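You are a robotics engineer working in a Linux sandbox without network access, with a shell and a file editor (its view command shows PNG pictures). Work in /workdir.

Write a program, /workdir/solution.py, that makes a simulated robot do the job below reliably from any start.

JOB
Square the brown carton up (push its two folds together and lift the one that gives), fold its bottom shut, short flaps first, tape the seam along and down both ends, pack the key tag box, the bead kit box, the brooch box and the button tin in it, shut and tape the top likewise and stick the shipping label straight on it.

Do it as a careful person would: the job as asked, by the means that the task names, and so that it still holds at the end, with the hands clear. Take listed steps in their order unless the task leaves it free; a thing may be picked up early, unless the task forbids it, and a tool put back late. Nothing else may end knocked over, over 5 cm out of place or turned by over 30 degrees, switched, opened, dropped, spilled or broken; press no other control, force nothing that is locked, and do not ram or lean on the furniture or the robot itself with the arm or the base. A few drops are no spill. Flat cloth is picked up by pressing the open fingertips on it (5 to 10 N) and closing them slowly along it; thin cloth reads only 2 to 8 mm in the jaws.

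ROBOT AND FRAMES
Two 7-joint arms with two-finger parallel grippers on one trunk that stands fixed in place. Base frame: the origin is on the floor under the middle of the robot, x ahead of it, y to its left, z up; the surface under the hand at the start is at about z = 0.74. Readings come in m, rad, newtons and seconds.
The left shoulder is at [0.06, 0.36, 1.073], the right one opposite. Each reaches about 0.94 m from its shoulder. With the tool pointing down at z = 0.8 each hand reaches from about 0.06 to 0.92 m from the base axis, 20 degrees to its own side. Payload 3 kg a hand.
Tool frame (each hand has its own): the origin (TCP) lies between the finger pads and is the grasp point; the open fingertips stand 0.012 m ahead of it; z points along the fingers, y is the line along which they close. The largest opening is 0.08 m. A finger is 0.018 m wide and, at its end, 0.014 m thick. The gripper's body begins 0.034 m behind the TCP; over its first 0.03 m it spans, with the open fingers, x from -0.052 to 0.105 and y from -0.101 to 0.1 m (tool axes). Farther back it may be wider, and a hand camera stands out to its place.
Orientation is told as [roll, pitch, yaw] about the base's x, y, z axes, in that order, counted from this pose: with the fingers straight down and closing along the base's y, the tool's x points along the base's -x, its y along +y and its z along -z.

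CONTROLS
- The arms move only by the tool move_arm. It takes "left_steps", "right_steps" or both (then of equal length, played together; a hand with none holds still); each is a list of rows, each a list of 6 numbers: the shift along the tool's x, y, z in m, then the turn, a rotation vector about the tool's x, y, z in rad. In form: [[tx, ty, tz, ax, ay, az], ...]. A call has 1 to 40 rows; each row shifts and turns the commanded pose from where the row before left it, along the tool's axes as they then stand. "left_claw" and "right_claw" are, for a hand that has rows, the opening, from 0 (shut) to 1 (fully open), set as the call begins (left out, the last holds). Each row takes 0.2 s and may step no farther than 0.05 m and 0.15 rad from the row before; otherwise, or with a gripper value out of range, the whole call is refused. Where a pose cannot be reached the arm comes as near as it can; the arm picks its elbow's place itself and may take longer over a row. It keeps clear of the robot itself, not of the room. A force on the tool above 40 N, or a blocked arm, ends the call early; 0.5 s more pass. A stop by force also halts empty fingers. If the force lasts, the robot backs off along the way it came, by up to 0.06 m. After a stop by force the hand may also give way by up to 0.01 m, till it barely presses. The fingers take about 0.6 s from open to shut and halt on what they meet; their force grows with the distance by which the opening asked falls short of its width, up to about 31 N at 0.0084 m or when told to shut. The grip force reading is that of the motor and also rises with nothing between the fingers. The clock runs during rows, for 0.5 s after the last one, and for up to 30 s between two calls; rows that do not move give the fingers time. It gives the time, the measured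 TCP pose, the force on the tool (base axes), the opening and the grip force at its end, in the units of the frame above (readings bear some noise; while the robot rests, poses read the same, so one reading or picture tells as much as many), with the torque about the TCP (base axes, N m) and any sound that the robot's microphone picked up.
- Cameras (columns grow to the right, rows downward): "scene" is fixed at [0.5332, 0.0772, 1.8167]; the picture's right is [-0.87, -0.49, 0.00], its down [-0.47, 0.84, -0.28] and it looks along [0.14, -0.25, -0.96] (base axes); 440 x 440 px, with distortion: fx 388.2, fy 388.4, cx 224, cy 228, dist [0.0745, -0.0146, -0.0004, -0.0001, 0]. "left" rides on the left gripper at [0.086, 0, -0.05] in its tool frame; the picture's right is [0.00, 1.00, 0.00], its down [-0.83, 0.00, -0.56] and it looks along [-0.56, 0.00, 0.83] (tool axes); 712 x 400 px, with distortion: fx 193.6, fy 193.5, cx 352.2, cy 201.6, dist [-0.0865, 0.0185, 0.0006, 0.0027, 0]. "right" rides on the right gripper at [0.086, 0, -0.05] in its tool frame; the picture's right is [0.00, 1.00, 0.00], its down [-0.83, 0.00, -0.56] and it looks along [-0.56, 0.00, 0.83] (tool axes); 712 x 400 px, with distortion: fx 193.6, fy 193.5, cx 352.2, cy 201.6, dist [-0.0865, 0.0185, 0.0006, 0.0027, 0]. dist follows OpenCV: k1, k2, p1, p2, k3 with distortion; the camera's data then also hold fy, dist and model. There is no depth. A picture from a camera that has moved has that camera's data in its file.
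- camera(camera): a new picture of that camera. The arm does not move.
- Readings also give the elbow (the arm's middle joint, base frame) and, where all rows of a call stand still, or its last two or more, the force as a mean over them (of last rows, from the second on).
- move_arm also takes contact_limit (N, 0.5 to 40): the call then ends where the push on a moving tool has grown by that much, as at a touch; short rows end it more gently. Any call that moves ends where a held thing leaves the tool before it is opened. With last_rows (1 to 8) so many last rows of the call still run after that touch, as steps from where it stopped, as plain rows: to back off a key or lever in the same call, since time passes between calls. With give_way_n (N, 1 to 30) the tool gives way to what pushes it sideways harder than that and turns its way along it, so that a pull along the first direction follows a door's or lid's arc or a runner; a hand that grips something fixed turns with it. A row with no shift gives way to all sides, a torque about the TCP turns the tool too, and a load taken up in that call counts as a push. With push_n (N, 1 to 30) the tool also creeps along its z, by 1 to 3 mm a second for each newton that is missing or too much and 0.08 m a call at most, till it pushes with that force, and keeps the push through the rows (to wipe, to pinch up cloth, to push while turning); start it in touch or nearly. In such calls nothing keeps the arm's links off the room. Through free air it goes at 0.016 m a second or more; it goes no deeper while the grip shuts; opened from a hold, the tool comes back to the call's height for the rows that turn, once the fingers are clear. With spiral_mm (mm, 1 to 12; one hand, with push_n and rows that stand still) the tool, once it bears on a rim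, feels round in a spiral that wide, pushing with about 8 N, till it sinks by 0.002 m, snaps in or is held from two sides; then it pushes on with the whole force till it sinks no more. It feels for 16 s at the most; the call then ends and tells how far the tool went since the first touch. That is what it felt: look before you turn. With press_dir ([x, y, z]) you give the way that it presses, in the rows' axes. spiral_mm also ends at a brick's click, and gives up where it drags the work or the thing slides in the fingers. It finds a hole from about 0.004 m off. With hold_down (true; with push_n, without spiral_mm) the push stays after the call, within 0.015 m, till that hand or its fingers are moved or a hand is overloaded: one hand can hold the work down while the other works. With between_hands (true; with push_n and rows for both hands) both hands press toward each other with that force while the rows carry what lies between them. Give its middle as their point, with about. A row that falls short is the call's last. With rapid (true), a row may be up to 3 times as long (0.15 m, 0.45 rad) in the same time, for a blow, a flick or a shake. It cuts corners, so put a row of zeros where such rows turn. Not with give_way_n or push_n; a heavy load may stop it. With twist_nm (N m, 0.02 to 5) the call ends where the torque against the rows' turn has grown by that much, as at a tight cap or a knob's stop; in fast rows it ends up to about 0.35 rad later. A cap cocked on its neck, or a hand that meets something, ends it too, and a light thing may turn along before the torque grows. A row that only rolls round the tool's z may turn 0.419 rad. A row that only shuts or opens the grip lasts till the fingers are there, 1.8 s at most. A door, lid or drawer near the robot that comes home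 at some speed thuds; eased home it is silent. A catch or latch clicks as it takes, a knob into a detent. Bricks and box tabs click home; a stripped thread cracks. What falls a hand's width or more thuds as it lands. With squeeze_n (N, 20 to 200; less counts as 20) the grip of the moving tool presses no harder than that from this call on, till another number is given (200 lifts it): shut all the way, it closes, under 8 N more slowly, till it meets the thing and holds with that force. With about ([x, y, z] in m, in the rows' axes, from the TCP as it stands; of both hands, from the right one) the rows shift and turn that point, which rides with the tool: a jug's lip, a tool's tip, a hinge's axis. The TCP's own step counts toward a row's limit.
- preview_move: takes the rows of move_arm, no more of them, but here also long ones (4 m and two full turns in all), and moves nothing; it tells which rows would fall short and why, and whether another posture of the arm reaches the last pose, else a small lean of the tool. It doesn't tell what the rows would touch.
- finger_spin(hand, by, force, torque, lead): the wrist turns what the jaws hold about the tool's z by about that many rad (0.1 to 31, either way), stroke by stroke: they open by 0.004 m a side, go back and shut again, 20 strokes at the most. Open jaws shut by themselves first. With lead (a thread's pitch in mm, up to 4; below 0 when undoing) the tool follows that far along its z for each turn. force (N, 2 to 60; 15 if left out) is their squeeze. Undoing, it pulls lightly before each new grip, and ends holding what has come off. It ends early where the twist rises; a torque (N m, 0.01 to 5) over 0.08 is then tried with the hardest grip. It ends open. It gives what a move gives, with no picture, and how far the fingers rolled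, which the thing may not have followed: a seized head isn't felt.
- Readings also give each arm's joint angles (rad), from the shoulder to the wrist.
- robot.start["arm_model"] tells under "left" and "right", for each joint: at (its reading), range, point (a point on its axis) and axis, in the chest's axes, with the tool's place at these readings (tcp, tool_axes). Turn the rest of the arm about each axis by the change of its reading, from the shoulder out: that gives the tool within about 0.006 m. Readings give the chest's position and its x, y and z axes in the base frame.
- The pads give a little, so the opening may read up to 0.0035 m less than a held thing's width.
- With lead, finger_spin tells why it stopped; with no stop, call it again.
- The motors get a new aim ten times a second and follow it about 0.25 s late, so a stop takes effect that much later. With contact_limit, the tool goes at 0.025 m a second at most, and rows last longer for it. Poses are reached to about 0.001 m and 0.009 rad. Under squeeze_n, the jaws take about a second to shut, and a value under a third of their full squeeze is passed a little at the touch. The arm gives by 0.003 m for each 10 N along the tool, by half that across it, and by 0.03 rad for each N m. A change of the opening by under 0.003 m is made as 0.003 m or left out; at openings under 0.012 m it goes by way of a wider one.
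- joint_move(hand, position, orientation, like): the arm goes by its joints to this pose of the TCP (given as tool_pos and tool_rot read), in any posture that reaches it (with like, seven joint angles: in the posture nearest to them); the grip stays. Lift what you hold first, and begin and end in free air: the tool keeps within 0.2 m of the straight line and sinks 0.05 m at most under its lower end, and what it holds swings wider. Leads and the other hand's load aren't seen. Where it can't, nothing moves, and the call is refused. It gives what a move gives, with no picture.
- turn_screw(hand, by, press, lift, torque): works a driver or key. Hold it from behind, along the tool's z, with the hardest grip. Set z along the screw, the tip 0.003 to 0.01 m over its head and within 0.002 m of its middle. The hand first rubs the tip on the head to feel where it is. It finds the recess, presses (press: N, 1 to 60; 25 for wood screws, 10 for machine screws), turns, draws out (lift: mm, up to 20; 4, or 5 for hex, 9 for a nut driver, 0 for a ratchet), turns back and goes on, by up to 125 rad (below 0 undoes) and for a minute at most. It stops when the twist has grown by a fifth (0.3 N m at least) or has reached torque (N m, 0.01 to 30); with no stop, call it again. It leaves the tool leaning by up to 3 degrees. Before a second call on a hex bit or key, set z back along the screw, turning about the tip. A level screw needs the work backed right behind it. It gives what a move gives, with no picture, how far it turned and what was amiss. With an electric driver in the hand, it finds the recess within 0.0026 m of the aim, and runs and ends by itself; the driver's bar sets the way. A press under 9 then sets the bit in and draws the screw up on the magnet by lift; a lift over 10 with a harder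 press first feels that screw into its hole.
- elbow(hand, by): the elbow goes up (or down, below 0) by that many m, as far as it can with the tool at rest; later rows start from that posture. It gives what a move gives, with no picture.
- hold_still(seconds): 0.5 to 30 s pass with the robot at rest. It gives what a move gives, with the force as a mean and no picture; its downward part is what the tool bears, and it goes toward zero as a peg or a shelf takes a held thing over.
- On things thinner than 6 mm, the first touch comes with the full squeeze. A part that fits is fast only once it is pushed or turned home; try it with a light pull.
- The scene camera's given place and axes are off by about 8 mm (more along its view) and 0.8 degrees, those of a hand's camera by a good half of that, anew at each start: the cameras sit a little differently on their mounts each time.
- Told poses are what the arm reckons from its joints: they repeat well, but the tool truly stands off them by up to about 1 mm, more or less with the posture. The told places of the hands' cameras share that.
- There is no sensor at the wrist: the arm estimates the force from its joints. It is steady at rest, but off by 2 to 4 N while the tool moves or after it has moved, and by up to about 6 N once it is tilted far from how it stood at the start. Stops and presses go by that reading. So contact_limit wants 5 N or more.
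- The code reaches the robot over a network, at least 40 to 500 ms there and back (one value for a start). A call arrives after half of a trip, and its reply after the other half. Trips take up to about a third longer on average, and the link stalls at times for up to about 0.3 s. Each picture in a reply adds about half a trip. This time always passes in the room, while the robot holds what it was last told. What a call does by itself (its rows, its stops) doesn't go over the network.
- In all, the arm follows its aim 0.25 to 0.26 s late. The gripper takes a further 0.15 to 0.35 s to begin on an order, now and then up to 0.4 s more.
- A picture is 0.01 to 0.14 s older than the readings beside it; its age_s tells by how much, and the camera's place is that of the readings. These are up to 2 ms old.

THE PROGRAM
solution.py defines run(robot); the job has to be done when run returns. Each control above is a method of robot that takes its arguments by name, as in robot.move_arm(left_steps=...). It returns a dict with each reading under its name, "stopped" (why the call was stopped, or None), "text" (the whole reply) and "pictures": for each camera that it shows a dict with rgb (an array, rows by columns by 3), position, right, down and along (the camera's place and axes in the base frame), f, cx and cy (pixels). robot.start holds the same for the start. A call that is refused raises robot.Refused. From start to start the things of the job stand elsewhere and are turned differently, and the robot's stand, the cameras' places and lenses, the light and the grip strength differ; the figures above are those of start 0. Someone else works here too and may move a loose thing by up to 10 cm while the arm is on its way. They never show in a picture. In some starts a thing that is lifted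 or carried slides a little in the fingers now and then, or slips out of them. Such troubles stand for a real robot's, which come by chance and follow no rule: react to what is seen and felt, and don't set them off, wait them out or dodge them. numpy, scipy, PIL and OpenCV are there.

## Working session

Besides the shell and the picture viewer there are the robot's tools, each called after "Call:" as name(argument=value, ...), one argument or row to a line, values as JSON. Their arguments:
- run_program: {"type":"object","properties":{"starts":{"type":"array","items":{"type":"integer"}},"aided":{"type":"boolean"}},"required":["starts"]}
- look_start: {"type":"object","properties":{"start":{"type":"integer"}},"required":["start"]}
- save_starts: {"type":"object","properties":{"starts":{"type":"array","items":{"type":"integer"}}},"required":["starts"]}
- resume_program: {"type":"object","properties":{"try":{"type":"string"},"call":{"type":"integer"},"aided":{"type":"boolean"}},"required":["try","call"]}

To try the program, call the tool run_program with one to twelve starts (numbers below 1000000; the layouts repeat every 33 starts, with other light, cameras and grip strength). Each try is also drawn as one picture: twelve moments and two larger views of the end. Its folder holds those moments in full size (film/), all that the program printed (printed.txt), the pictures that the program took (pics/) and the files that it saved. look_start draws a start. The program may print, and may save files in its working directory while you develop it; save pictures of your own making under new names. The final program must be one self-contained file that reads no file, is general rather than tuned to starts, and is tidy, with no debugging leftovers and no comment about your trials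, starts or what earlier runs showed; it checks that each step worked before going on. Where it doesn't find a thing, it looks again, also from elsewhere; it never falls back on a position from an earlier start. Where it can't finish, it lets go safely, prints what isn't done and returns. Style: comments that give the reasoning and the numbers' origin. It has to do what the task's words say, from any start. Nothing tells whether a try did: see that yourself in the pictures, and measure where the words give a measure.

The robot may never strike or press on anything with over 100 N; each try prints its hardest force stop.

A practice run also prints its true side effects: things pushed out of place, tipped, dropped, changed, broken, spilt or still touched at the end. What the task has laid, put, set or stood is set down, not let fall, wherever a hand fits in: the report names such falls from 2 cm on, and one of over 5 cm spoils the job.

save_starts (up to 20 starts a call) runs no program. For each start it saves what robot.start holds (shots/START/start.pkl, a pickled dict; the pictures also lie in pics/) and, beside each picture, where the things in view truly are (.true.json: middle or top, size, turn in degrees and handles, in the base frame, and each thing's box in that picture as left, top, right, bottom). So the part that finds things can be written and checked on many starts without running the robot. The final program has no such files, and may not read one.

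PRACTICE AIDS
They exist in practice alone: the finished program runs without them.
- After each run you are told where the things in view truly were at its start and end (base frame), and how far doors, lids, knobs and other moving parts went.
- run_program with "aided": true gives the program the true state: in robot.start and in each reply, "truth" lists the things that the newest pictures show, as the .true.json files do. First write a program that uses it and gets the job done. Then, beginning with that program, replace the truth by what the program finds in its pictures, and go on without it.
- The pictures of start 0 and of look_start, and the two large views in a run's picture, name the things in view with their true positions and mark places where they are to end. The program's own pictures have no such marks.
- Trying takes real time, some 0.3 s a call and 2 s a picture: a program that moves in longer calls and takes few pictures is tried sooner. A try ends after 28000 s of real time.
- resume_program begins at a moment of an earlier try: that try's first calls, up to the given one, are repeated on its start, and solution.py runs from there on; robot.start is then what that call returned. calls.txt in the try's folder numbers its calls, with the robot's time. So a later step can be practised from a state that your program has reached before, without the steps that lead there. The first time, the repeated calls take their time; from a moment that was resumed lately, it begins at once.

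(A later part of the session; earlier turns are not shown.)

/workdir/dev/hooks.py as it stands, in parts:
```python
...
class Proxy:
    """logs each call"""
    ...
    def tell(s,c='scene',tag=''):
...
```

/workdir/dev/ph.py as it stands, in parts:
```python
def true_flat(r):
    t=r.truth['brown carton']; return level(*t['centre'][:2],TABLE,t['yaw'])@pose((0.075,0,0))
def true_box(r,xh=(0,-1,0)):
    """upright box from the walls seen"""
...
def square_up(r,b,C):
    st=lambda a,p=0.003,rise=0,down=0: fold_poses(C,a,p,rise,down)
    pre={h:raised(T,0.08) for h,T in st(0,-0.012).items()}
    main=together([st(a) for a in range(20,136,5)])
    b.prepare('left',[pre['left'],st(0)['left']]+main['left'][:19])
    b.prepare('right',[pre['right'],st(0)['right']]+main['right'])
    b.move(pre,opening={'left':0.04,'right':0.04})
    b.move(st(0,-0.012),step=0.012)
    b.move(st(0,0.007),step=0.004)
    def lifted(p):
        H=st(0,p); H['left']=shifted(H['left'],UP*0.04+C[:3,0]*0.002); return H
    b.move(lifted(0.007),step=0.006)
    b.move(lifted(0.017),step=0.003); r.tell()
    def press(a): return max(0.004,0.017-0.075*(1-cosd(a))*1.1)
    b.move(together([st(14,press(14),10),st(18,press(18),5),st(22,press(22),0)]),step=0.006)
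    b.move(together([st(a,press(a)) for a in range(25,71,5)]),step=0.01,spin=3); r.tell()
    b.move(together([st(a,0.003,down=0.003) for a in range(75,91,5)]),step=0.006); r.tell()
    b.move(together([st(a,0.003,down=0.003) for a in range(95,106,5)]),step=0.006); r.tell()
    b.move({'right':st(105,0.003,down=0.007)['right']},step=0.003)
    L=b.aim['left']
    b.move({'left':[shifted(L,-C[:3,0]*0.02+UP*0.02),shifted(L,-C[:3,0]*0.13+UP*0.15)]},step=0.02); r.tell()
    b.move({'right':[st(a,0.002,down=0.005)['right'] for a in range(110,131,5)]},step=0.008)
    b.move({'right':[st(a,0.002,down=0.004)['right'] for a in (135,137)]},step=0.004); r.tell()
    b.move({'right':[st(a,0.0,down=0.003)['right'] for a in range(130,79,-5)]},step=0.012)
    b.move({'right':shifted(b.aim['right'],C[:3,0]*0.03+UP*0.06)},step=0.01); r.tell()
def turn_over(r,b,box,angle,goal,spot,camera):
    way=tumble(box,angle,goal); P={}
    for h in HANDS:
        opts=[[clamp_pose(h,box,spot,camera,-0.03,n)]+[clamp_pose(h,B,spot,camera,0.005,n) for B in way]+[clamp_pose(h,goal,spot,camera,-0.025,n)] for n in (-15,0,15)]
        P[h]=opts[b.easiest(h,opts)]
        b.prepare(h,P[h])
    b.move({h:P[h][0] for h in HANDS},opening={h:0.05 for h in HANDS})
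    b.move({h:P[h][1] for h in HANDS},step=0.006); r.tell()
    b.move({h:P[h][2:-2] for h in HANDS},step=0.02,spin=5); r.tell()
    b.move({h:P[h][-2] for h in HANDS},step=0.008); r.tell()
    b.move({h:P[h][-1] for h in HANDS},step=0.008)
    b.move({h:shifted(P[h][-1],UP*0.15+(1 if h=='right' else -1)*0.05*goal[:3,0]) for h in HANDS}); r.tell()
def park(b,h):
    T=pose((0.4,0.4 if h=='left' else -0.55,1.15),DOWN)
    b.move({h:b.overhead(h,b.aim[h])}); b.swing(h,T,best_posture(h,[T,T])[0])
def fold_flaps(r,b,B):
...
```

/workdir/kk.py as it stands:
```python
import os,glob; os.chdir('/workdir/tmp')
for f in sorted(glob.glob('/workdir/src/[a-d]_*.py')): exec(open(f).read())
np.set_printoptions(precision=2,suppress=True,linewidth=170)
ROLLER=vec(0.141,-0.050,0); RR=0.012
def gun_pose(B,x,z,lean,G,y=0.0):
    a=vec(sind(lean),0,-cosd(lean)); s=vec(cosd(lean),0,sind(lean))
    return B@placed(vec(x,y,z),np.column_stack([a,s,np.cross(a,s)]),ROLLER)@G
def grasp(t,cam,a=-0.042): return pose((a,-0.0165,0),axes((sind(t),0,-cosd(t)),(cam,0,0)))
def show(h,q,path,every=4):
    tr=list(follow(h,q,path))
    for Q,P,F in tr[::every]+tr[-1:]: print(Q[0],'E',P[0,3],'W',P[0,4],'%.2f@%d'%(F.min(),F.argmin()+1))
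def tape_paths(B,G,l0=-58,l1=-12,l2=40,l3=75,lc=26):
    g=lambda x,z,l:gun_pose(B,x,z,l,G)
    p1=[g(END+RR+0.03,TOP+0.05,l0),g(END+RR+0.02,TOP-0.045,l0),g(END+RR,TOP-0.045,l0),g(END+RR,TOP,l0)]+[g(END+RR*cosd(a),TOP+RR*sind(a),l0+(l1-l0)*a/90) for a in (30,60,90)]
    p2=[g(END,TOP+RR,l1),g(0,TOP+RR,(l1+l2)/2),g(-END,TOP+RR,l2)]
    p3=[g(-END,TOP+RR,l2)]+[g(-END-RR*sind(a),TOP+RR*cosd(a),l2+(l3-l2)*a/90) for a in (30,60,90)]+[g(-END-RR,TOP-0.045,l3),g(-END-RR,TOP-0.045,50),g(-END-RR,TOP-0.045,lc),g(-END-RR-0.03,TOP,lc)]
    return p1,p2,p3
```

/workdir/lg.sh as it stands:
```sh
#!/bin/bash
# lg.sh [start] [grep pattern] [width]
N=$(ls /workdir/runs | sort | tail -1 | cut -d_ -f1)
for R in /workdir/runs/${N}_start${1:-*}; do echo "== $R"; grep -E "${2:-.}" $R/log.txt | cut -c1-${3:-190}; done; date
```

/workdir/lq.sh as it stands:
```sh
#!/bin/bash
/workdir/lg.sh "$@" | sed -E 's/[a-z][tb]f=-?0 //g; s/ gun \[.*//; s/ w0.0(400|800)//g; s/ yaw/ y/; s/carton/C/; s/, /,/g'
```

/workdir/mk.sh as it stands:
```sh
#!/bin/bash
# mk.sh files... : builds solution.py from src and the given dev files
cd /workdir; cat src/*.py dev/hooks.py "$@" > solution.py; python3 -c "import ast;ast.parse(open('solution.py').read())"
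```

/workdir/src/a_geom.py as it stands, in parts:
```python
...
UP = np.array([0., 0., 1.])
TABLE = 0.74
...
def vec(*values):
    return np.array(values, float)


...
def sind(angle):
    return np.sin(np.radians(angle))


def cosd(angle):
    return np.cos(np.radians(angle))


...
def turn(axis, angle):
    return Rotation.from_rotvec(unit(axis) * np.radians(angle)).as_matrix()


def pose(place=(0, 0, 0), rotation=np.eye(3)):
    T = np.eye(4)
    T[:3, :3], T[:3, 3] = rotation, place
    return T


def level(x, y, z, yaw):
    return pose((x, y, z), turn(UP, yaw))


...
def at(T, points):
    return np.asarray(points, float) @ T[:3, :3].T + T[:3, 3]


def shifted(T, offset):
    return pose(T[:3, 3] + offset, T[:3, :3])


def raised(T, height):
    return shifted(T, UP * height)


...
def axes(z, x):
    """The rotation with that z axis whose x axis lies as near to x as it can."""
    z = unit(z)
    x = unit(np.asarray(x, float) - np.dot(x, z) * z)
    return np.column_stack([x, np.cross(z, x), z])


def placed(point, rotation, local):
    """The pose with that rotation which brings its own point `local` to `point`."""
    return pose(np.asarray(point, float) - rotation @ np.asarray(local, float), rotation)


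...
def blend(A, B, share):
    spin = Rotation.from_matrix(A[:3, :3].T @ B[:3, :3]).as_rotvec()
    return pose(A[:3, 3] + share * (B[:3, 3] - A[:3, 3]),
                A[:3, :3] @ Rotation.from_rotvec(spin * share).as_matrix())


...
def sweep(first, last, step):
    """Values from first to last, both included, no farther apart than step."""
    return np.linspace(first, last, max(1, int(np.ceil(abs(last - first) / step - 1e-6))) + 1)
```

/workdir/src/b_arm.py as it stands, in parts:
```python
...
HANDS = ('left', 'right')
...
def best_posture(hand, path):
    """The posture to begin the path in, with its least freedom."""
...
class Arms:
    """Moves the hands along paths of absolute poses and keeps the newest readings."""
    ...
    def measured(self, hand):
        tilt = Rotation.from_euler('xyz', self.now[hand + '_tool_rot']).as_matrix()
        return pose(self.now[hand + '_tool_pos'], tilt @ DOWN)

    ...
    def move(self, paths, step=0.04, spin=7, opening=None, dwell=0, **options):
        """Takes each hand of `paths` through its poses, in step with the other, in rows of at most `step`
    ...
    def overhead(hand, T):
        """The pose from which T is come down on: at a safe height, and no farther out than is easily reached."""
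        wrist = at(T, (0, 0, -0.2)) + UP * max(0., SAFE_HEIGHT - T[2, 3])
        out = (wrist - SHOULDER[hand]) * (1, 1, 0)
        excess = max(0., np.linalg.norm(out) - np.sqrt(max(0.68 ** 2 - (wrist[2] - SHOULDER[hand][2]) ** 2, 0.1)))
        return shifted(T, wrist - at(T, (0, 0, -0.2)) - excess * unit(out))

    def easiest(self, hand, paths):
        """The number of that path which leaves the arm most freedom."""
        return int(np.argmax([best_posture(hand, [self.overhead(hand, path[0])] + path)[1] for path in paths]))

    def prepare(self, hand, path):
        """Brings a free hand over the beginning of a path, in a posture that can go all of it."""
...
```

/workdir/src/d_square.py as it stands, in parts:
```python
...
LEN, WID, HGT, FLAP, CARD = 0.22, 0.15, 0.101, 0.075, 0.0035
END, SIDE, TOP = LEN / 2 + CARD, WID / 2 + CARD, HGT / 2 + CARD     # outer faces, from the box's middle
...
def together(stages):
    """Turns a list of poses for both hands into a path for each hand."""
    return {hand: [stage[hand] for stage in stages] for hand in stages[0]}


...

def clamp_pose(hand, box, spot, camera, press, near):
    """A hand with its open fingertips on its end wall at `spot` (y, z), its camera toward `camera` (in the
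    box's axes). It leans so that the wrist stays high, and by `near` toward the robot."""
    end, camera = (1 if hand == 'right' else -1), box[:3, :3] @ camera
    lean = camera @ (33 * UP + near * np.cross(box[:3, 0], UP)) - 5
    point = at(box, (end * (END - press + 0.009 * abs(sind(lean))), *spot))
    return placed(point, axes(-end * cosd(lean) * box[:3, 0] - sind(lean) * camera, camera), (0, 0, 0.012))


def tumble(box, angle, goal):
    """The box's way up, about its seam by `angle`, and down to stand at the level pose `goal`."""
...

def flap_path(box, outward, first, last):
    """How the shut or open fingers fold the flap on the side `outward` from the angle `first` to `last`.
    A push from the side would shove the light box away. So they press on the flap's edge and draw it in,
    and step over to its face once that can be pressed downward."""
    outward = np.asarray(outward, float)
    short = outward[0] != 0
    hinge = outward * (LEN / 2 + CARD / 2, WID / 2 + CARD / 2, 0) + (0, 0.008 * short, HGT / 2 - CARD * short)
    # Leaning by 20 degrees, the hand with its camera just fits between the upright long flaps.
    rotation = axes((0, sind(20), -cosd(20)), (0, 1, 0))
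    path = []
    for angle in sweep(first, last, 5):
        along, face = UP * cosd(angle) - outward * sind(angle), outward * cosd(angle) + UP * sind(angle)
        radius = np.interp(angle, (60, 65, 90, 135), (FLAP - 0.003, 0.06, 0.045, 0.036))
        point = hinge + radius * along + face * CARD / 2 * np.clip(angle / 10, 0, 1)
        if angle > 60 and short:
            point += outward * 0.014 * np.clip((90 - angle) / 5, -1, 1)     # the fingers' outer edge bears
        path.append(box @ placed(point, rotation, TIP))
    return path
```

Call:
resume_program(
  try="057_start15",
  call=30,
  aided=true,
)

```text
start 15: the program ran to its end; ended at 82 s after 20 calls; force stops 0; side effects: order carton right is still touched; order carton left is still touched; picture: runs/059_start15/film.png
truly, at the start (base frame, m): brown carton middle [0.623, -0.202, 0.742], turned -93.0 degrees; key tag box middle [0.573, 0.063, 0.754], turned 80.0 degrees; brown carton inside top [0.578, -0.2, 0.818], turned -93.0 degrees; bead kit box middle [0.567, 0.178, 0.757], turned 12.0 degrees; brooch box middle [0.735, 0.208, 0.756], turned -22.0 degrees; button tin middle [0.725, 0.06, 0.754], turned 59.0 degrees; shipping label middle [0.835, 0.037, 0.815], turned -117.0 degrees; brown carton left wall middle [0.624, -0.167, 0.748], turned to 2.0 degrees (shut 90.0, open 0.0); brown carton left bottom flap middle [0.539, -0.163, 0.748], turned to 0.0 degrees (shut 90.0, open 0.0); brown carton front bottom flap middle [0.534, -0.198, 0.742], turned to 0.0 degrees (shut 90.0, open 0.0); brown carton back wall middle [0.616, -0.351, 0.751], turned to 178.0 degrees (shut 90.0, open 0.0); brown carton left top flap middle [0.709, -0.17, 0.748], turned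 to 0.0 degrees (shut 90.0, open 0.0); brown carton front top flap middle [0.711, -0.205, 0.742], turned to 0.0 degrees (shut 90.0, open 0.0); brown carton back bottom flap middle [0.527, -0.347, 0.751], turned to 0.0 degrees (shut 90.0, open 0.0); brown carton back top flap middle [0.705, -0.355, 0.751], turned to 0.0 degrees (shut 90.0, open 0.0); brown carton right wall middle [0.614, -0.387, 0.744], turned to 2.0 degrees (shut 90.0, open 0.0)
truly, at the end (base frame, m): brown carton middle [0.62, -0.283, 0.742], turned -93.0 degrees; bead kit box middle [0.567, 0.178, 0.757], turned 12.0 degrees; brooch box middle [0.735, 0.208, 0.756], turned -22.0 degrees; button tin middle [0.725, 0.06, 0.754], turned 59.0 degrees; shipping label middle [0.835, 0.037, 0.815], turned -117.0 degrees; brown carton right wall middle [0.614, -0.394, 0.819], turned to 89.9 degrees (shut 90.0, open 0.0); brown carton left wall middle [0.627, -0.171, 0.819], turned to 89.9 degrees (shut 90.0, open 0.0); brown carton right bottom flap middle [0.529, -0.389, 0.818], turned to -0.0 degrees (shut 90.0, open 0.0); brown carton left bottom flap middle [0.542, -0.166, 0.819], turned to -0.0 degrees (shut 90.0, open 0.0); brown carton left top flap middle [0.712, -0.176, 0.819], turned to -0.0 degrees (shut 90.0, open 0.0); brown carton right top flap middle [0.698, -0.399, 0.818], turned to -0.0 degrees (shut 90.0, open 0.0); brown carton back wall middle [0.62, -0.283, 0.895], turned to 90.1 degrees (shut 90.0, open 0.0); brown carton back bottom flap middle [0.532, -0.277, 0.895], turned to -0.0 degrees (shut 90.0, open 0.0); brown carton back top flap middle [0.709, -0.288, 0.895], turned to -0.0 degrees (shut 90.0, open 0.0); brown carton front bottom flap middle [0.532, -0.277, 0.742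], turned to 0.1 degrees (shut 90.0, open 0.0); brown carton front top flap middle [0.709, -0.288, 0.742], turned to 0.2 degrees (shut 90.0, open 0.0)
truly, parts that move: brown carton left wall turns from 90 (shut) to 0 (open) degrees: 2 at the start, 2 to 90.1 on the way, 89.9 at the end; brown carton left bottom flap turns from 90 (shut) to 0 (open) degrees: 0 at the start, 0 to 0 on the way, -0 at the end; brown carton front bottom flap turns from 90 (shut) to 0 (open) degrees: 0 at the start, 0 to 0.1 on the way, 0.1 at the end; brown carton back wall turns from 90 (shut) to 0 (open) degrees: 178 at the start, 89.9 to 178 on the way, 90.1 at the end; brown carton left top flap turns from 90 (shut) to 0 (open) degrees: 0 at the start, 0 to 0 on the way, -0 at the end; brown carton front top flap turns from 90 (shut) to 0 (open) degrees: 0 at the start, 0 to 0.2 on the way, 0.2 at the end; brown carton back bottom flap turns from 90 (shut) to 0 (open) degrees: 0 at the start, 0 to 0 on the way, -0 at the end; brown carton back top flap turns from 90 (shut) to 0 (open) degrees: 0 at the start, 0 to 0 on the way, -0 at the end
```

```bash
cd /workdir; ./lq.sh | sed 's/ w0.03[0-9]*//g'
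```

```text
== /workdir/runs/059_start15
#31 t61  L [0.626 -0.154 0.858] F[0.7 3.4 -1.9] R [0.612 -0.409 0.858] F[2.9 -1.7 4.4] 
#32 t62  L [0.627 -0.156 0.858] F[0.5 12.7 -0.5] R [0.612 -0.407 0.858] F[2.6 -10.3 4.5] 
#33 t63  L [0.627 -0.156 0.858] F[-0.9 15.7 6.2] R [0.612 -0.407 0.858] F[1.5 -12.3 11.9] 
#34 t64  L [0.627 -0.156 0.854] F[0.5 16 5.7] R [0.612 -0.408 0.855] F[4.7 -12.4 9.4] 
#35 t65  L [0.628 -0.156 0.853] F[-1.1 16.8 8.9] R [0.612 -0.407 0.854] F[1.6 -12.7 13.6] 
---
#36 t66  L [0.626 -0.153 0.858] F[-0.2 3.3 -1.7] R [0.612 -0.41 0.859] F[3.4 -0.2 5.8] 
#37 t68  L [0.628 -0.157 0.858] F[-1.2 20.4 1.6] R [0.612 -0.407 0.859] F[4.1 -18.7 5.3] 
#38 t69  L [0.628 -0.156 0.858] F[-2.2 21.8 7.7] R [0.613 -0.407 0.859] F[3 -20.6 13.1] 
#39 t70  L [0.628 -0.157 0.857] F[-2.7 23 13.1] R [0.613 -0.408 0.858] F[1.7 -21.2 19.5] 
#40 t71  L [0.628 -0.157 0.856] F[-2.7 23.8 15.5] R [0.613 -0.408 0.855] F[1.1 -18.6 19.8] 
---
#41 t72  L [0.622 -0.151 0.858] F[1.4 2.9 -0.3] R [0.607 -0.412 0.858] F[2.7 -1.1 5.1] 
#42 t73  L [0.623 -0.154 0.858] F[1.7 13.3 0.1] R [0.608 -0.409 0.859] F[3 -8.8 5.3] 
#43 t74  L [0.623 -0.154 0.858] F[2.6 13 5] R [0.608 -0.41 0.859] F[2 -9 12.3] 
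#44 t75  L [0.623 -0.154 0.855] F[0.6 14.5 8.5] R [0.608 -0.41 0.856] F[2.8 -12.7 13.6] 
#45 t76  L [0.623 -0.154 0.852] F[1.6 13.5 6.8] R [0.608 -0.409 0.852] F[2.7 -11.3 12.4] 
---
#46 t78  L [0.622 -0.15 0.858] F[-0.6 2.5 0.1] R [0.608 -0.412 0.859] F[3.9 0 6.5] 
#47 t79  L [0.624 -0.154 0.857] F[1.7 19.3 3.6] R [0.607 -0.409 0.859] F[3.1 -16.8 6] 
#48 t80  L [0.624 -0.154 0.857] F[0.2 19.5 9.3] R [0.608 -0.409 0.858] F[2.5 -17.2 13.2] 
#49 t81  L [0.624 -0.155 0.857] F[-0.8 20.7 14.6] R [0.608 -0.41 0.858] F[1.2 -18.6 18.7] 
#50 t82  L [0.624 -0.155 0.855] F[0.5 23.5 14.4] R [0.608 -0.41 0.854] F[0.2 -19.2 19] 
---
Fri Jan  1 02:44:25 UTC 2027
```

```bash
cd /workdir; cat > dev/x7.py <<'EOF'
def run(robot):
    r=Proxy(robot,30); b=Arms(r)
    C=level(0.623,-0.202,TABLE,-93)@pose((0.075+0.008,0,0))
    box=raised(C,SIDE)@pose(rotation=turn((1,0,0),90))
    def P(p,B,lean,phi=180):
        out={}
        for h,e in zip(HANDS,(-1,1)):
            cam=B[:3,:3]@vec(0,-cosd(phi),sind(phi))
            out[h]=placed(at(B,(e*(END-p+0.009*abs(sind(lean))),0.04,0)),axes(-e*cosd(lean)*B[:3,0]-sind(lean)*cam,cam),(0,0,0.012))
        return out
    b.aim={h:b.measured(h) for h in HANDS}
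    b.move(together([P(-0.02,box,0,90),P(-0.02,box,0,135),P(-0.02,box,0,180)])); r.tell()
    for lean in (0,20):
      for p in (0.007,):
        b.move(P(-0.01,box,lean),step=0.01); b.move(P(p,box,lean),step=0.003); r.tell()
        for dz in (-0.003,-0.006,-0.009):
            b.move(P(p,raised(box,dz),lean),step=0.002)
        r.tell()
EOF
./mk.sh dev/ph.py dev/x7.py
```

```text
(no output)
```

Call:
resume_program(
  try="057_start15",
  call=30,
  aided=true,
)

```text
start 15: the program ran to its end; ended at 77 s after 16 calls; force stops 0; side effects: order carton right is still touched; order carton left is still touched; picture: runs/060_start15/film.png
truly, at the start (base frame, m): brown carton middle [0.623, -0.202, 0.742], turned -93.0 degrees; key tag box middle [0.573, 0.063, 0.754], turned 80.0 degrees; brown carton inside top [0.578, -0.2, 0.818], turned -93.0 degrees; bead kit box middle [0.567, 0.178, 0.757], turned 12.0 degrees; brooch box middle [0.735, 0.208, 0.756], turned -22.0 degrees; button tin middle [0.725, 0.06, 0.754], turned 59.0 degrees; shipping label middle [0.835, 0.037, 0.815], turned -117.0 degrees; brown carton left wall middle [0.624, -0.167, 0.748], turned to 2.0 degrees (shut 90.0, open 0.0); brown carton left bottom flap middle [0.539, -0.163, 0.748], turned to 0.0 degrees (shut 90.0, open 0.0); brown carton front bottom flap middle [0.534, -0.198, 0.742], turned to 0.0 degrees (shut 90.0, open 0.0); brown carton back wall middle [0.616, -0.351, 0.751], turned to 178.0 degrees (shut 90.0, open 0.0); brown carton left top flap middle [0.709, -0.17, 0.748], turned to 0.0 degrees (shut 90.0, open 0.0); brown carton front top flap middle [0.711, -0.205, 0.742], turned to 0.0 degrees (shut 90.0, open 0.0); brown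 carton back bottom flap middle [0.527, -0.347, 0.751], turned to 0.0 degrees (shut 90.0, open 0.0); brown carton back top flap middle [0.705, -0.355, 0.751], turned to 0.0 degrees (shut 90.0, open 0.0); brown carton right wall middle [0.614, -0.387, 0.744], turned to 2.0 degrees (shut 90.0, open 0.0)
truly, at the end (base frame, m): brown carton middle [0.624, -0.254, 0.767], turned -93.0 degrees; brooch box middle [0.735, 0.208, 0.756], turned -22.0 degrees; button tin middle [0.725, 0.06, 0.754], turned 59.0 degrees; shipping label middle [0.835, 0.037, 0.815], turned -117.0 degrees; brown carton right wall middle [0.618, -0.388, 0.865], turned to 56.6 degrees (shut 90.0, open 0.0); brown carton left wall middle [0.628, -0.171, 0.815], turned to 56.6 degrees (shut 90.0, open 0.0); brown carton right bottom flap middle [0.533, -0.384, 0.864], turned to -0.0 degrees (shut 90.0, open 0.0); brown carton left bottom flap middle [0.544, -0.166, 0.815], turned to -0.0 degrees (shut 90.0, open 0.0); brown carton right top flap middle [0.702, -0.392, 0.864], turned to -0.0 degrees (shut 90.0, open 0.0); brown carton left top flap middle [0.713, -0.175, 0.815], turned to -0.0 degrees (shut 90.0, open 0.0); brown carton back wall middle [0.622, -0.304, 0.912], turned to 123.4 degrees (shut 90.0, open 0.0); brown carton back bottom flap middle [0.533, -0.3, 0.912], turned to -0.0 degrees (shut 90.0, open 0.0); brown carton back top flap middle [0.71, -0.309, 0.912], turned to -0.0 degrees (shut 90.0, open 0.0); brown carton front bottom flap middle [0.536, -0.25, 0.767], turned to 0.1 degrees (shut 90.0, open 0.0); brown carton front top flap middle [0.713, -0.259, 0.767], turned to 0.1 degrees (shut 90.0, open 0.0); red tape gun middle [0.72, -0.591, 0.769], turned -4.0 degrees
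truly, parts that move: brown carton left wall turns from 90 (shut) to 0 (open) degrees: 2 at the start, 2 to 89.8 on the way, 56.6 at the end; brown carton left bottom flap turns from 90 (shut) to 0 (open) degrees: 0 at the start, 0 to 0 on the way, -0 at the end; brown carton front bottom flap turns from 90 (shut) to 0 (open) degrees: 0 at the start, 0 to 0.1 on the way, 0.1 at the end; brown carton back wall turns from 90 (shut) to 0 (open) degrees: 178 at the start, 90.2 to 178 on the way, 123.4 at the end; brown carton left top flap turns from 90 (shut) to 0 (open) degrees: 0 at the start, 0 to 0 on the way, -0 at the end; brown carton front top flap turns from 90 (shut) to 0 (open) degrees: 0 at the start, 0 to 0.1 on the way, 0.1 at the end; brown carton back bottom flap turns from 90 (shut) to 0 (open) degrees: 0 at the start, 0 to 0 on the way, -0 at the end; brown carton back top flap turns from 90 (shut) to 0 (open) degrees: 0 at the start, 0 to 0 on the way, -0 at the end
```

```bash
cd /workdir; ./lq.sh | sed 's/ w0.03[0-9]*//g'
```

```text
== /workdir/runs/060_start15
#31 t64  L [0.624 -0.145 0.859] F[0.6 3 -2] R [0.612 -0.425 0.858] F[4.6 -0.5 3.6] 
  TRUTH#32  bw=99 lw=81 rw=81 C [0.621,-0.279,0.742] y -92.0 tilt 0
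#33 t65  L [0.623 -0.154 0.858] F[-0.1 3.2 -1.1] R [0.612 -0.416 0.858] F[3.7 -1.2 4.7] 
#34 t67  L [0.627 -0.16 0.859] F[0.5 26.5 3.4] R [0.613 -0.41 0.858] F[2.3 -22.1 8] 
  TRUTH#35  bw=91 lw=89 rw=89 C [0.623,-0.283,0.742] y -93.0 tilt 0
#36 t68  L [0.627 -0.16 0.859] F[-0.5 27.8 9.1] R [0.613 -0.41 0.858] F[1.6 -23 15.5] 
#37 t69  L [0.627 -0.16 0.859] F[-1 28.7 15] R [0.613 -0.411 0.858] F[0.3 -23.4 22.3] 
#38 t70  L [0.627 -0.161 0.859] F[-2.1 30.1 20.9] R [0.612 -0.412 0.857] F[0.6 -24.7 23.9] 
  TRUTH#39  bw=92 lw=88 rw=88 C [0.624,-0.283,0.742] y -93.0 tilt 0
#40 t71  L [0.624 -0.152 0.862] F[-0.4 3.2 -0.9] R [0.612 -0.418 0.862] F[3.3 -0.4 3.6] 
#41 t73  L [0.623 -0.17 0.863] F[0 4.3 -3.1] R [0.613 -0.401 0.862] F[3.7 -1 4.2] 
  TRUTH#42  bw=122 lw=58 rw=58 C [0.624,-0.257,0.77] y -93.0 tilt 15
#43 t74  L [0.623 -0.169 0.86] F[0.1 4.7 -2.4] R [0.612 -0.401 0.859] F[3.2 -0.7 3.4] 
#44 t75  L [0.623 -0.169 0.857] F[0.4 4 -1.4] R [0.613 -0.401 0.856] F[3.5 -3 4.3] 
#45 t76  L [0.623 -0.169 0.854] F[0.7 3.9 -1.7] R [0.613 -0.401 0.853] F[3.2 -1.4 2.8] 
  TRUTH#46  bw=123 lw=57 rw=57 C [0.624,-0.254,0.767] y -93.0 tilt 14
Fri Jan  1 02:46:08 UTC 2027
```

```bash
cd /workdir; cat > dev/x7.py <<'EOF'
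def run(robot):
    r=Proxy(robot,30); b=Arms(r)
    C=level(0.623,-0.202,TABLE,-93)@pose((0.075+0.005,0,0))
    box=raised(C,SIDE)@pose(rotation=turn((1,0,0),90))
    def P(p,B,lean=0,phi=90):
        out={}
        for h,e in zip(HANDS,(-1,1)):
            cam=B[:3,:3]@vec(0,-cosd(phi),sind(phi))
            out[h]=placed(at(B,(e*(END-p+0.009*abs(sind(lean))),0.04,0)),axes(-e*cosd(lean)*B[:3,0]-sind(lean)*cam,cam),(0,0,0.012))
        return out
    b.aim=P(0.005,box)
    up=level(0.65,-0.22,0.866,-85)
    way=tumble(box,-90,up)
    for B in way[1:-1:3]:
        b.move(P(0.005,B),step=0.01,spin=4); r.tell()
    B=raised(up,0.02)
    for lean in (0,5,10,15,20,25):
        b.move(P(0.005,B,lean),step=0.01,spin=3,dwell=3); r.tell('scene',str(lean))
EOF
./mk.sh dev/ph.py dev/x7.py
```

```text
(no output)
```

Call:
resume_program(
  try="057_start15",
  call=30,
  aided=true,
)

```text
start 15: the program ran to its end; ended at 81 s after 20 calls; force stops 0; side effects: order carton right is still touched; picture: runs/061_start15/film.png
truly, at the start (base frame, m): brown carton middle [0.623, -0.202, 0.742], turned -93.0 degrees; key tag box middle [0.573, 0.063, 0.754], turned 80.0 degrees; brown carton inside top [0.578, -0.2, 0.818], turned -93.0 degrees; bead kit box middle [0.567, 0.178, 0.757], turned 12.0 degrees; brooch box middle [0.735, 0.208, 0.756], turned -22.0 degrees; button tin middle [0.725, 0.06, 0.754], turned 59.0 degrees; shipping label middle [0.835, 0.037, 0.815], turned -117.0 degrees; brown carton left wall middle [0.624, -0.167, 0.748], turned to 2.0 degrees (shut 90.0, open 0.0); brown carton left bottom flap middle [0.539, -0.163, 0.748], turned to 0.0 degrees (shut 90.0, open 0.0); brown carton front bottom flap middle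 [0.534, -0.198, 0.742], turned to 0.0 degrees (shut 90.0, open 0.0); brown carton back wall middle [0.616, -0.351, 0.751], turned to 178.0 degrees (shut 90.0, open 0.0); brown carton left top flap middle [0.709, -0.17, 0.748], turned to 0.0 degrees (shut 90.0, open 0.0); brown carton front top flap middle [0.711, -0.205, 0.742], turned to 0.0 degrees (shut 90.0, open 0.0); brown carton back bottom flap middle [0.527, -0.347, 0.751], turned to 0.0 degrees (shut 90.0, open 0.0); brown carton back top flap middle [0.705, -0.355, 0.751], turned to 0.0 degrees (shut 90.0, open 0.0); brown carton right wall middle [0.614, -0.387, 0.744], turned to 2.0 degrees (shut 90.0, open 0.0)
truly, at the end (base frame, m): brown carton middle [0.593, -0.225, 0.866], turned -67.0 degrees; brown carton inside top [0.664, -0.195, 0.911], turned -67.0 degrees; button tin middle [0.725, 0.06, 0.754], turned 59.0 degrees; shipping label middle [0.835, 0.037, 0.815], turned -117.0 degrees; brown carton right wall middle [0.713, -0.321, 0.866], turned to 71.8 degrees (shut 90.0, open 0.0); brown carton left wall middle [0.626, -0.115, 0.866], turned to 71.8 degrees (shut 90.0, open 0.0); brown carton right bottom flap middle [0.713, -0.321, 0.951], turned to -0.0 degrees (shut 90.0, open 0.0); brown carton left bottom flap middle [0.626, -0.115, 0.951], turned to -0.0 degrees (shut 90.0, open 0.0); brown carton right top flap middle [0.713, -0.321, 0.782], turned to -0.0 degrees (shut 90.0, open 0.0); brown carton left top flap middle [0.626, -0.115, 0.782], turned to 0.0 degrees (shut 90.0, open 0.0); brown carton back wall middle [0.746, -0.211, 0.866], turned to 108.2 degrees (shut 90.0, open 0.0); brown carton back bottom flap middle [0.746, -0.211, 0.955], turned to -0.0 degrees (shut 90.0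, open 0.0); brown carton front bottom flap middle [0.593, -0.225, 0.955], turned to 0.1 degrees (shut 90.0, open 0.0); brown carton back top flap middle [0.746, -0.211, 0.778], turned to 0.1 degrees (shut 90.0, open 0.0); brown carton front top flap middle [0.594, -0.225, 0.778], turned to 0.5 degrees (shut 90.0, open 0.0); label feeder middle [0.858, 0.026, 0.777], turned -117.0 degrees
truly, parts that move: brown carton left wall turns from 90 (shut) to 0 (open) degrees: 2 at the start, 2 to 91.1 on the way, 71.8 at the end; brown carton left bottom flap turns from 90 (shut) to 0 (open) degrees: 0 at the start, 0 to 0 on the way, -0 at the end; brown carton front bottom flap turns from 90 (shut) to 0 (open) degrees: 0 at the start, 0 to 0.1 on the way, 0.1 at the end; brown carton back wall turns from 90 (shut) to 0 (open) degrees: 178 at the start, 88.9 to 178 on the way, 108.2 at the end; brown carton left top flap turns from 90 (shut) to 0 (open) degrees: 0 at the start, 0 to 0 on the way, 0 at the end; brown carton front top flap turns from 90 (shut) to 0 (open) degrees: 0 at the start, 0 to 0.5 on the way, 0.5 at the end; brown carton back bottom flap turns from 90 (shut) to 0 (open) degrees: 0 at the start, 0 to 0 on the way, -0 at the end; brown carton back top flap turns from 90 (shut) to 0 (open) degrees: 0 at the start, 0 to 0.1 on the way, 0.1 at the end
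```

```bash
cd /workdir; ./lq.sh | sed 's/ w0.03[0-9]*//g'
```

```text
== /workdir/runs/061_start15
#31 t63  L [0.627 -0.156 0.956] F[-0.6 11 -2.6] R [0.612 -0.407 0.958] F[3.8 -10.3 4] 
  TRUTH#32  bw=90 lw=90 rw=90 C [0.619,-0.282,0.84] y -93.0 tilt 0
#33 t65  L [0.652 -0.135 0.951] F[-1.2 13.1 -1] R [0.648 -0.387 0.953] F[3.9 -10.3 4.1] 
  TRUTH#34  bw=89 lw=91 rw=91 C [0.592,-0.261,0.851] y -91.0 tilt 30
#35 t68  L [0.67 -0.113 0.937] F[-2.2 12.8 -1.6] R [0.679 -0.364 0.938] F[5.2 -11.1 3.9] 
  TRUTH#36  bw=89 lw=91 rw=91 C [0.574,-0.243,0.879] y -88.0 tilt 59
#37 t70  L [0.68 -0.091 0.916] F[0.6 11.5 -1.2] R [0.7 -0.341 0.917] F[5.9 -9.5 5.2] 
  TRUTH#38  bw=89 lw=91 rw=91 C [0.574,-0.226,0.916] y -86.0 tilt 89
#39 t72  L [0.68 -0.091 0.884] F[-1.2 11.8 -0.9] R [0.7 -0.342 0.885] F[5.4 -9.9 4.4] 
  TRUTH#40 0 bw=89 lw=91 rw=91 C [0.574,-0.227,0.883] y -86.0 tilt 89
#41 t74  L [0.68 -0.09 0.886] F[-0.9 12.2 -2.7] R [0.7 -0.342 0.886] F[4.3 -9.1 4] 
  TRUTH#42 5 bw=89 lw=91 rw=91 C [0.574,-0.227,0.883] y -86.0 tilt 89
#43 t76  L [0.68 -0.09 0.886] F[-1.3 11.2 -0.9] R [0.7 -0.343 0.888] F[4.4 -10.1 3.8] 
  TRUTH#44 10 bw=89 lw=91 rw=91 C [0.574,-0.227,0.883] y -86.0 tilt 89
#45 t78  L [0.68 -0.09 0.888] F[-2.1 10.6 -0.2] R [0.701 -0.344 0.89] F[5.3 -7.9 4.6] 
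  TRUTH#46 15 bw=89 lw=91 rw=91 C [0.574,-0.227,0.883] y -86.0 tilt 88
#47 t79  L [0.678 -0.094 0.89] F[0.2 3.3 0.2] R [0.7 -0.339 0.891] F[3.9 -0.2 4.8] 
  TRUTH#48 20 bw=108 lw=72 rw=72
#49 t81  L [0.678 -0.094 0.89] F[0.4 1 -0.1] R [0.7 -0.339 0.891] F[2.5 0.4 4] 
  TRUTH#50 25 bw=108 lw=72 rw=72
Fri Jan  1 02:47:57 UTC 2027
```

```bash
cd /workdir; python3 - <<'EOF'
s=open('src/d_square.py').read()
a=s.index("def clamp_pose"); b=s.index("def flap_path")
s=s[:a]+'''def clamp_pose(hand, box, along, press, near):
    """A hand with its open fingertips end-on against its end wall, `along` from the middle toward the box's z,
    where its camera is. Set across the wall's width, the four fingertips also hold the tube square. They
    slip if they lean much, so the wrist is only 10 degrees higher and `near` degrees nearer to the robot."""
    end, camera = (1 if hand == 'right' else -1), box[:3, 2]
    lean = camera @ (10 * UP + near * np.cross(box[:3, 0], UP))
    # At 0.04 m from the middle, the hand's body clears the table while the box lies on its side.
    point = at(box, (end * (END - press + 0.009 * abs(sind(lean))), 0.04, along))
    return placed(point, axes(-end * cosd(lean) * box[:3, 0] - sind(lean) * camera, camera), (0, 0, 0.012))


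def quarter_turn(box, goal):
    """The box's way up, round its seam by a quarter turn, and down to `goal`."""
    high = TABLE + np.hypot(SIDE, HGT / 2 + FLAP) + 0.025
    first, last = raised(box, high - box[2, 3]), raised(goal, high - goal[2, 3])
    return [box] + [blend(first, last, share) for share in sweep(0, 1, 1 / 9)] + [goal]


'''+s[b:]
open('src/d_square.py','w').write(s)
s=open('dev/ph.py').read()
a=s.index("def turn_over"); b=s.index("def park")
s=s[:a]+'''def RX(a): return pose(rotation=turn((1,0,0),a))
def turn_over(r,b,box,goal,along):
    way=quarter_turn(box,goal); P={}
    for h in HANDS:
        opts=[[clamp_pose(h,box,along,-0.025,n)]+[clamp_pose(h,B,along,0.006,n) for B in way]+[clamp_pose(h,goal,along,-0.02,n)] for n in (-8,0,8)]
        P[h]=opts[b.easiest(h,opts)]
        b.prepare(h,P[h])
    b.move({h:P[h][0] for h in HANDS},opening={h:0.035 for h in HANDS})
    b.move({h:P[h][1] for h in HANDS},step=0.006); r.tell()
    b.move({h:P[h][2:-2] for h in HANDS},step=0.02,spin=5); r.tell()
    b.move({h:P[h][-2] for h in HANDS},step=0.008); r.tell()
    b.move({h:P[h][-1] for h in HANDS},step=0.008)
    b.move({h:shifted(P[h][-1],UP*0.15+(1 if h=='right' else -1)*0.02*goal[:3,0]) for h in HANDS}); r.tell()
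'''+s[b:]
open('dev/ph.py','w').write(s)
EOF
cat > tmp/t1.py <<'EOF'
exec(open('/workdir/kk.py').read())
RX=lambda a:pose(rotation=turn((1,0,0),a))
for c,psi in (((0.66,-0.2),-85),((0.6,-0.1),-78),((0.6,-0.1),-90),((0.72,-0.1),-78),((0.72,-0.28),-90),((0.56,-0.25),-90),((0.55,-0.08),-80),((0.7,-0.2),-95)):
    up=level(*c,0.866,psi); lying=level(*c,TABLE+SIDE,psi)@RX(90); out=[]
    for name,A,B,al in (('roll',lying,up,0.02),('A',up@RX(180),lying,-0.02),('B',lying,level(*c,0.794,psi),0.035)):
        for h in HANDS:
            m=[best_posture(h,[Arms.overhead(h,P[0])]+P)[1] for P in [[clamp_pose(h,X,al,0.004,n) for X in quarter_turn(A,B)] for n in (-8,0,8)]]
            out.append('%s%s %.2f'%(name,h[0],max(m)))
    print(c,psi,' '.join(out))
EOF
python3 tmp/t1.py
cat > dev/x6.py <<'EOF'
def run(robot):
    r=Proxy(robot); b=Arms(r); C=true_flat(r); park(b,'right')
    square_up(r,b,C)
    lying=raised(C,SIDE)@RX(90)
    up=level(0.65,-0.22,0.866,-85)
    turn_over(r,b,lying,up,0.02)
    park(b,'left'); r.tell(); B=true_box(r)
    fold_flaps(r,b,B); true_box(r)
EOF
sed -i 's/st(a,0.003,down=0.003) for a in range(75,91,5)/st(a,0.006,down=0.003) for a in range(75,91,5)/; s/st(a,0.003,down=0.003) for a in range(95,106,5)/st(a,0.006,down=0.003) for a in range(95,106,5)/; s/st(105,0.003,down=0.007)/st(105,0.006,down=0.005)/' dev/ph.py
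./mk.sh dev/ph.py dev/x6.py
```

```text
(0.66, -0.2) -85 rolll 0.62 rollr 0.53 Al 0.49 Ar 0.56 Bl 0.59 Br 0.58
(0.6, -0.1) -78 rolll 0.63 rollr 0.57 Al 0.34 Ar 0.57 Bl 0.62 Br 0.57
(0.6, -0.1) -90 rolll 0.61 rollr 0.58 Al 0.59 Ar 0.59 Bl 0.61 Br 0.57
(0.72, -0.1) -78 rolll 0.62 rollr 0.33 Al 0.54 Ar 0.50 Bl 0.59 Br 0.17
(0.72, -0.28) -90 rolll 0.24 rollr 0.53 Al 0.47 Ar 0.52 Bl 0.03 Br 0.44
(0.56, -0.25) -90 rolll 0.63 rollr 0.61 Al 0.62 Ar 0.60 Bl 0.62 Br 0.62
(0.55, -0.08) -80 rolll 0.61 rollr 0.57 Al 0.53 Ar 0.58 Bl 0.59 Br 0.61
(0.7, -0.2) -95 rolll 0.48 rollr 0.54 Al 0.53 Ar 0.55 Bl 0.37 Br 0.57
```

Call:
run_program(
  starts=[15],
  aided=true,
)

```text
start 15: the program crashed; ended at 123 s after 65 calls; force stops 1, the hardest at 51 N; side effects: none; picture: runs/062_start15/film.png
truly, at the start (base frame, m): brown carton middle [0.623, -0.202, 0.742], turned -93.0 degrees; key tag box middle [0.573, 0.063, 0.754], turned 80.0 degrees; brown carton inside top [0.578, -0.2, 0.818], turned -93.0 degrees; bead kit box middle [0.567, 0.178, 0.757], turned 12.0 degrees; brooch box middle [0.735, 0.208, 0.756], turned -22.0 degrees; button tin middle [0.725, 0.06, 0.754], turned 59.0 degrees; shipping label middle [0.835, 0.037, 0.815], turned -117.0 degrees; brown carton left wall middle [0.624, -0.167, 0.748], turned to 2.0 degrees (shut 90.0, open 0.0); brown carton left bottom flap middle [0.539, -0.163, 0.748], turned to 0.0 degrees (shut 90.0, open 0.0); brown carton front bottom flap middle [0.534, -0.198, 0.742], turned to 0.0 degrees (shut 90.0, open 0.0); brown carton back wall middle [0.616, -0.351, 0.751], turned to 178.0 degrees (shut 90.0, open 0.0); brown carton left top flap middle [0.709, -0.17, 0.748], turned to 0.0 degrees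 (shut 90.0, open 0.0); brown carton front top flap middle [0.711, -0.205, 0.742], turned to 0.0 degrees (shut 90.0, open 0.0); brown carton back bottom flap middle [0.527, -0.347, 0.751], turned to 0.0 degrees (shut 90.0, open 0.0); brown carton back top flap middle [0.705, -0.355, 0.751], turned to 0.0 degrees (shut 90.0, open 0.0); brown carton right wall middle [0.614, -0.387, 0.744], turned to 2.0 degrees (shut 90.0, open 0.0)
truly, at the end (base frame, m): brown carton middle [0.531, -0.357, 0.866], turned -72.0 degrees; key tag box middle [0.573, 0.063, 0.754], turned 80.0 degrees; brown carton inside top [0.604, -0.333, 0.911], turned -72.0 degrees; bead kit box middle [0.567, 0.178, 0.757], turned 12.0 degrees; brooch box middle [0.735, 0.208, 0.756], turned -22.0 degrees; button tin middle [0.725, 0.06, 0.754], turned 59.0 degrees; shipping label middle [0.835, 0.037, 0.815], turned -117.0 degrees; brown carton back bottom flap middle [0.679, -0.315, 0.955], turned to 0.9 degrees (shut 90.0, open 0.0); brown carton left bottom flap middle [0.58, -0.263, 0.93], turned to 63.1 degrees (shut 90.0, open 0.0); brown carton back wall middle [0.679, -0.315, 0.866], turned to 92.5 degrees (shut 90.0, open 0.0); brown carton left wall middle [0.57, -0.23, 0.866], turned to 87.5 degrees (shut 90.0, open 0.0); brown carton right bottom flap middle [0.632, -0.411, 0.933], turned to 58.3 degrees (shut 90.0, open 0.0); brown carton front bottom flap middle [0.531, -0.357, 0.955], turned to 0.0 degrees (shut 90.0, open 0.0); brown carton back top flap middle [0.679, -0.315, 0.778], turned to -0.0 degrees (shut 90.0, open 0.0); brown carton left top flap middle [0.57, -0.23, 0.782], turned to 0.0 degrees (shut 90.0, open 0.0); brown carton right wall middle [0.641, -0.442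, 0.866], turned to 87.5 degrees (shut 90.0, open 0.0)
truly, parts that move: brown carton left wall turns from 90 (shut) to 0 (open) degrees: 2 at the start, 2 to 135 on the way, 87.5 at the end; brown carton left bottom flap turns from 90 (shut) to 0 (open) degrees: 0 at the start, 0 to 119 on the way, 63.1 at the end; brown carton front bottom flap turns from 90 (shut) to 0 (open) degrees: 0 at the start, 0 to 0 on the way, 0 at the end; brown carton back wall turns from 90 (shut) to 0 (open) degrees: 178 at the start, 45 to 178 on the way, 92.5 at the end; brown carton left top flap turns from 90 (shut) to 0 (open) degrees: 0 at the start, 0 to 0 on the way, 0 at the end; brown carton front top flap turns from 90 (shut) to 0 (open) degrees: 0 at the start, 0 to 1.1 on the way, 1.1 at the end; brown carton back bottom flap turns from 90 (shut) to 0 (open) degrees: 0 at the start, 0 to 3.3 on the way, 0.9 at the end; brown carton back top flap turns from 90 (shut) to 0 (open) degrees: 0 at the start, -1 to 1.9 on the way, -0 at the end
Traceback (most recent call last):
  File "solution.py", line 505, in run
    fold_flaps(r,b,B); true_box(r)
    ~~~~~~~~~~^^^^^^^
  File "solution.py", line 496, in fold_flaps
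    b.move({'right':P[13:]},step=0.01); r.tell()
    ~~~~~~^^^^^^^^^^^^^^^^^^^^^^^^^^^^
  File "solution.py", line 277, in move
    raise Trouble(stopped)
<run_path>.Trouble: stopped in row 3 (right hand): the force on the tool passed its limit at 51 N (the readings are from after the stop); the commanded pose is now the measured one
```

```bash
cd /workdir; ./lq.sh | tail -n +13 | sed 's/ w0.0[0-9]*//g'
```

```text
#12 t24  L [0.631 -0.09 0.754] F[-0.5 18.4 3.4] R [0.61 -0.463 0.811] F[-0.7 -11.8 4.7] 
#13 t28  L [0.626 -0.135 0.767] F[-0.1 5.8 -2.3] R [0.611 -0.419 0.894] F[-0.6 -2.7 3.6] 
  TRUTH#14  bw=108 lw=72 rw=72 C [0.621,-0.257,0.742] y -93.0 tilt 0
#15 t30  L [0.628 -0.131 0.769] F[0.3 12.4 0.7] R [0.613 -0.393 0.902] F[-1.8 -8.5 6] 
  TRUTH#16  bw=91 lw=89 rw=89 C [0.621,-0.274,0.742] y -93.0 tilt 0
#17 t33  L [0.628 -0.111 0.766] F[0.2 4.1 -3.2] R [0.616 -0.353 0.896] F[-0.9 -3.3 2.3] 
  TRUTH#18  bw=70 lw=110 rw=110 C [0.62,-0.285,0.743] y -93.0 tilt 1
#19 t34  R [0.616 -0.352 0.895] F[-1.5 -2.3 5] 
#20 t37  L [0.634 0.018 0.917] F[-0.9 1.3 -1.2] 
  TRUTH#21  bw=70 lw=110 rw=110 C [0.62,-0.285,0.742] y -93.0 tilt 0
#22 t40  R [0.618 -0.299 0.864] F[1.1 -1.1 2.1] 
#23 t42  R [0.619 -0.287 0.856] F[-2.3 -4.1 13.5] 
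  TRUTH#24  bw=45 lw=135 rw=135 C [0.621,-0.273,0.742] y -93.0 tilt 0
#25 t46  R [0.612 -0.408 0.899] F[-2.5 1.9 5.5] 
#26 t48  R [0.61 -0.438 0.957] F[-1.3 0.8 0.4] 
  TRUTH#27  bw=97 lw=83 rw=83 C [0.621,-0.275,0.742] y -93.0 tilt 0
#28 t54  L [0.605 -0.124 1.101] F[-0.5 4.7 -1] 
#29 t60  R [0.591 -0.426 1.099] F[4.7 0.3 6.2] 
#30 t62  L [0.604 -0.125 0.859] F[-0.7 3.2 -1.5] R [0.591 -0.426 0.858] F[3.5 0.3 5.4] 
#31 t64  L [0.605 -0.149 0.86] F[0.6 13 1.2] R [0.593 -0.402 0.858] F[3.4 -14.1 4.9] 
  TRUTH#32  bw=90 lw=90 rw=90 C [0.622,-0.277,0.742] y -94.0 tilt 0
#33 t71  L [0.68 -0.09 0.934] F[-1.5 14.1 -1.7] R [0.7 -0.343 0.934] F[5.8 -10.6 3.8] 
  TRUTH#34  bw=90 lw=90 rw=90 C [0.574,-0.227,0.909] y -85.0 tilt 90
#35 t73  L [0.681 -0.091 0.892] F[-0.2 13.6 6.1] R [0.701 -0.344 0.89] F[4.7 -10.9 10.7] 
  TRUTH#36  bw=90 lw=90 rw=90 C [0.575,-0.228,0.866] y -85.0 tilt 90
#37 t74  L [0.676 -0.071 0.889] F[0.9 1.7 -1.7] R [0.702 -0.362 0.888] F[4 0.6 3.3] 
#38 t76  L [0.675 -0.051 1.039] F[0.1 3.4 -2.1] R [0.705 -0.382 1.037] F[4.2 1.3 3.6] 
  TRUTH#39  bw=90 ftf=1 lw=90 C [0.574,-0.227,0.866] y -85.0 tilt 90
#40 t77  L [0.675 -0.05 1.101] F[-0.6 2.6 -1] 
#41 t80 joint_move L [0.4 0.4 1.15] F[0.6 -1.5 -0.4] q[0.89 -0.99 -0.71 2.46 -0.58 1.55 0.47] 
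  TRUTH#42  bw=90 ftf=1 lw=90 C [0.574,-0.227,0.866] y -85.0 tilt 90
  BOX [0.6505 -0.2205 0.866] -85.8 ['back wall','brown C','left wall']
#43 t82  R [0.686 -0.375 1.099] F[4.4 -0.1 3.9] 
#44 t87 joint_move R [0.67 -0.332 1.1] F[-1.5 0.1 1.8] q[-1.39 0.75 1.68 2.02 -0.97 1.01 -2.56] 
#45 t89  R [0.67 -0.331 1.04] F[-1.2 1 1.8] 
#46 t90  R [0.671 -0.33 1.003] F[-0.1 0.4 10.6] 
#47 t93  R [0.666 -0.269 0.967] F[-0.3 1.1 6.3] 
  TRUTH#48  bw=91 lw=89 rbf=61 rw=89 C [0.574,-0.23,0.869] y -84.0 tilt 90
#49 t98  R [0.668 -0.287 0.909] F[-1.9 3.9 18.3] 
  TRUTH#50  bbf=2 btf=2 bw=93 lw=87 rbf=110 rw=87 C [0.571,-0.262,0.869] y -79.0 tilt 90
#51 t101  R [0.668 -0.292 1.039] F[0.6 0.3 1.8] 
  TRUTH#52  bbf=1 btf=1 bw=92 lw=88 rbf=58 rw=88 C [0.571,-0.269,0.866] y -80.0 tilt 90
#53 t103  R [0.655 -0.108 1.039] F[-1.7 -0.5 2.2] 
#54 t104  R [0.654 -0.108 0.999] F[-0.9 0.6 2.6] 
#55 t107  R [0.659 -0.17 0.964] F[-0.2 1.7 1.8] 
  TRUTH#56  bbf=1 btf=1 bw=93 ftf=1 lbf=2 lw=87 rbf=58 C [0.573,-0.315,0.866] y -82.0 tilt 90
#57 t112  R [0.657 -0.14 0.912] F[-0.6 7.7 24.8] 
  TRUTH#58  bbf=1 btf=2 bw=93 lbf=119 lw=87 rbf=58 C [0.568,-0.256,0.898] y -82.0 tilt 91
#59 t116  R [0.658 -0.148 1.039] F[-0.2 0.4 2] 
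  TRUTH#60  btf=1 bw=93 ftf=1 lbf=63 lw=87 rbf=58 C [0.573,-0.327,0.866] y -82.0 tilt 90
#61 t117  R [0.732 -0.214 1.042] F[-0.2 0.4 3.4] 
#62 t118  R [0.732 -0.215 1.003] F[0.7 -0.2 2.5] 
#63 t121  R [0.672 -0.22 0.978] F[2.9 -3.3 21.1] 
  TRUTH#64  bbf=3 btf=-1 bw=91 lbf=63 lw=89 rbf=58 rw=89 C [0.532,-0.36,0.867] y -72.0 tilt 90
#65 t123  R [0.677 -0.221 0.975] F[-1.4 -1.1 2.1] >> stopped in row 3 (right hand): the force on the tool passed its limit at 51 N (the readings are from after the stop); the command
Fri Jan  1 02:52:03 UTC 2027
```

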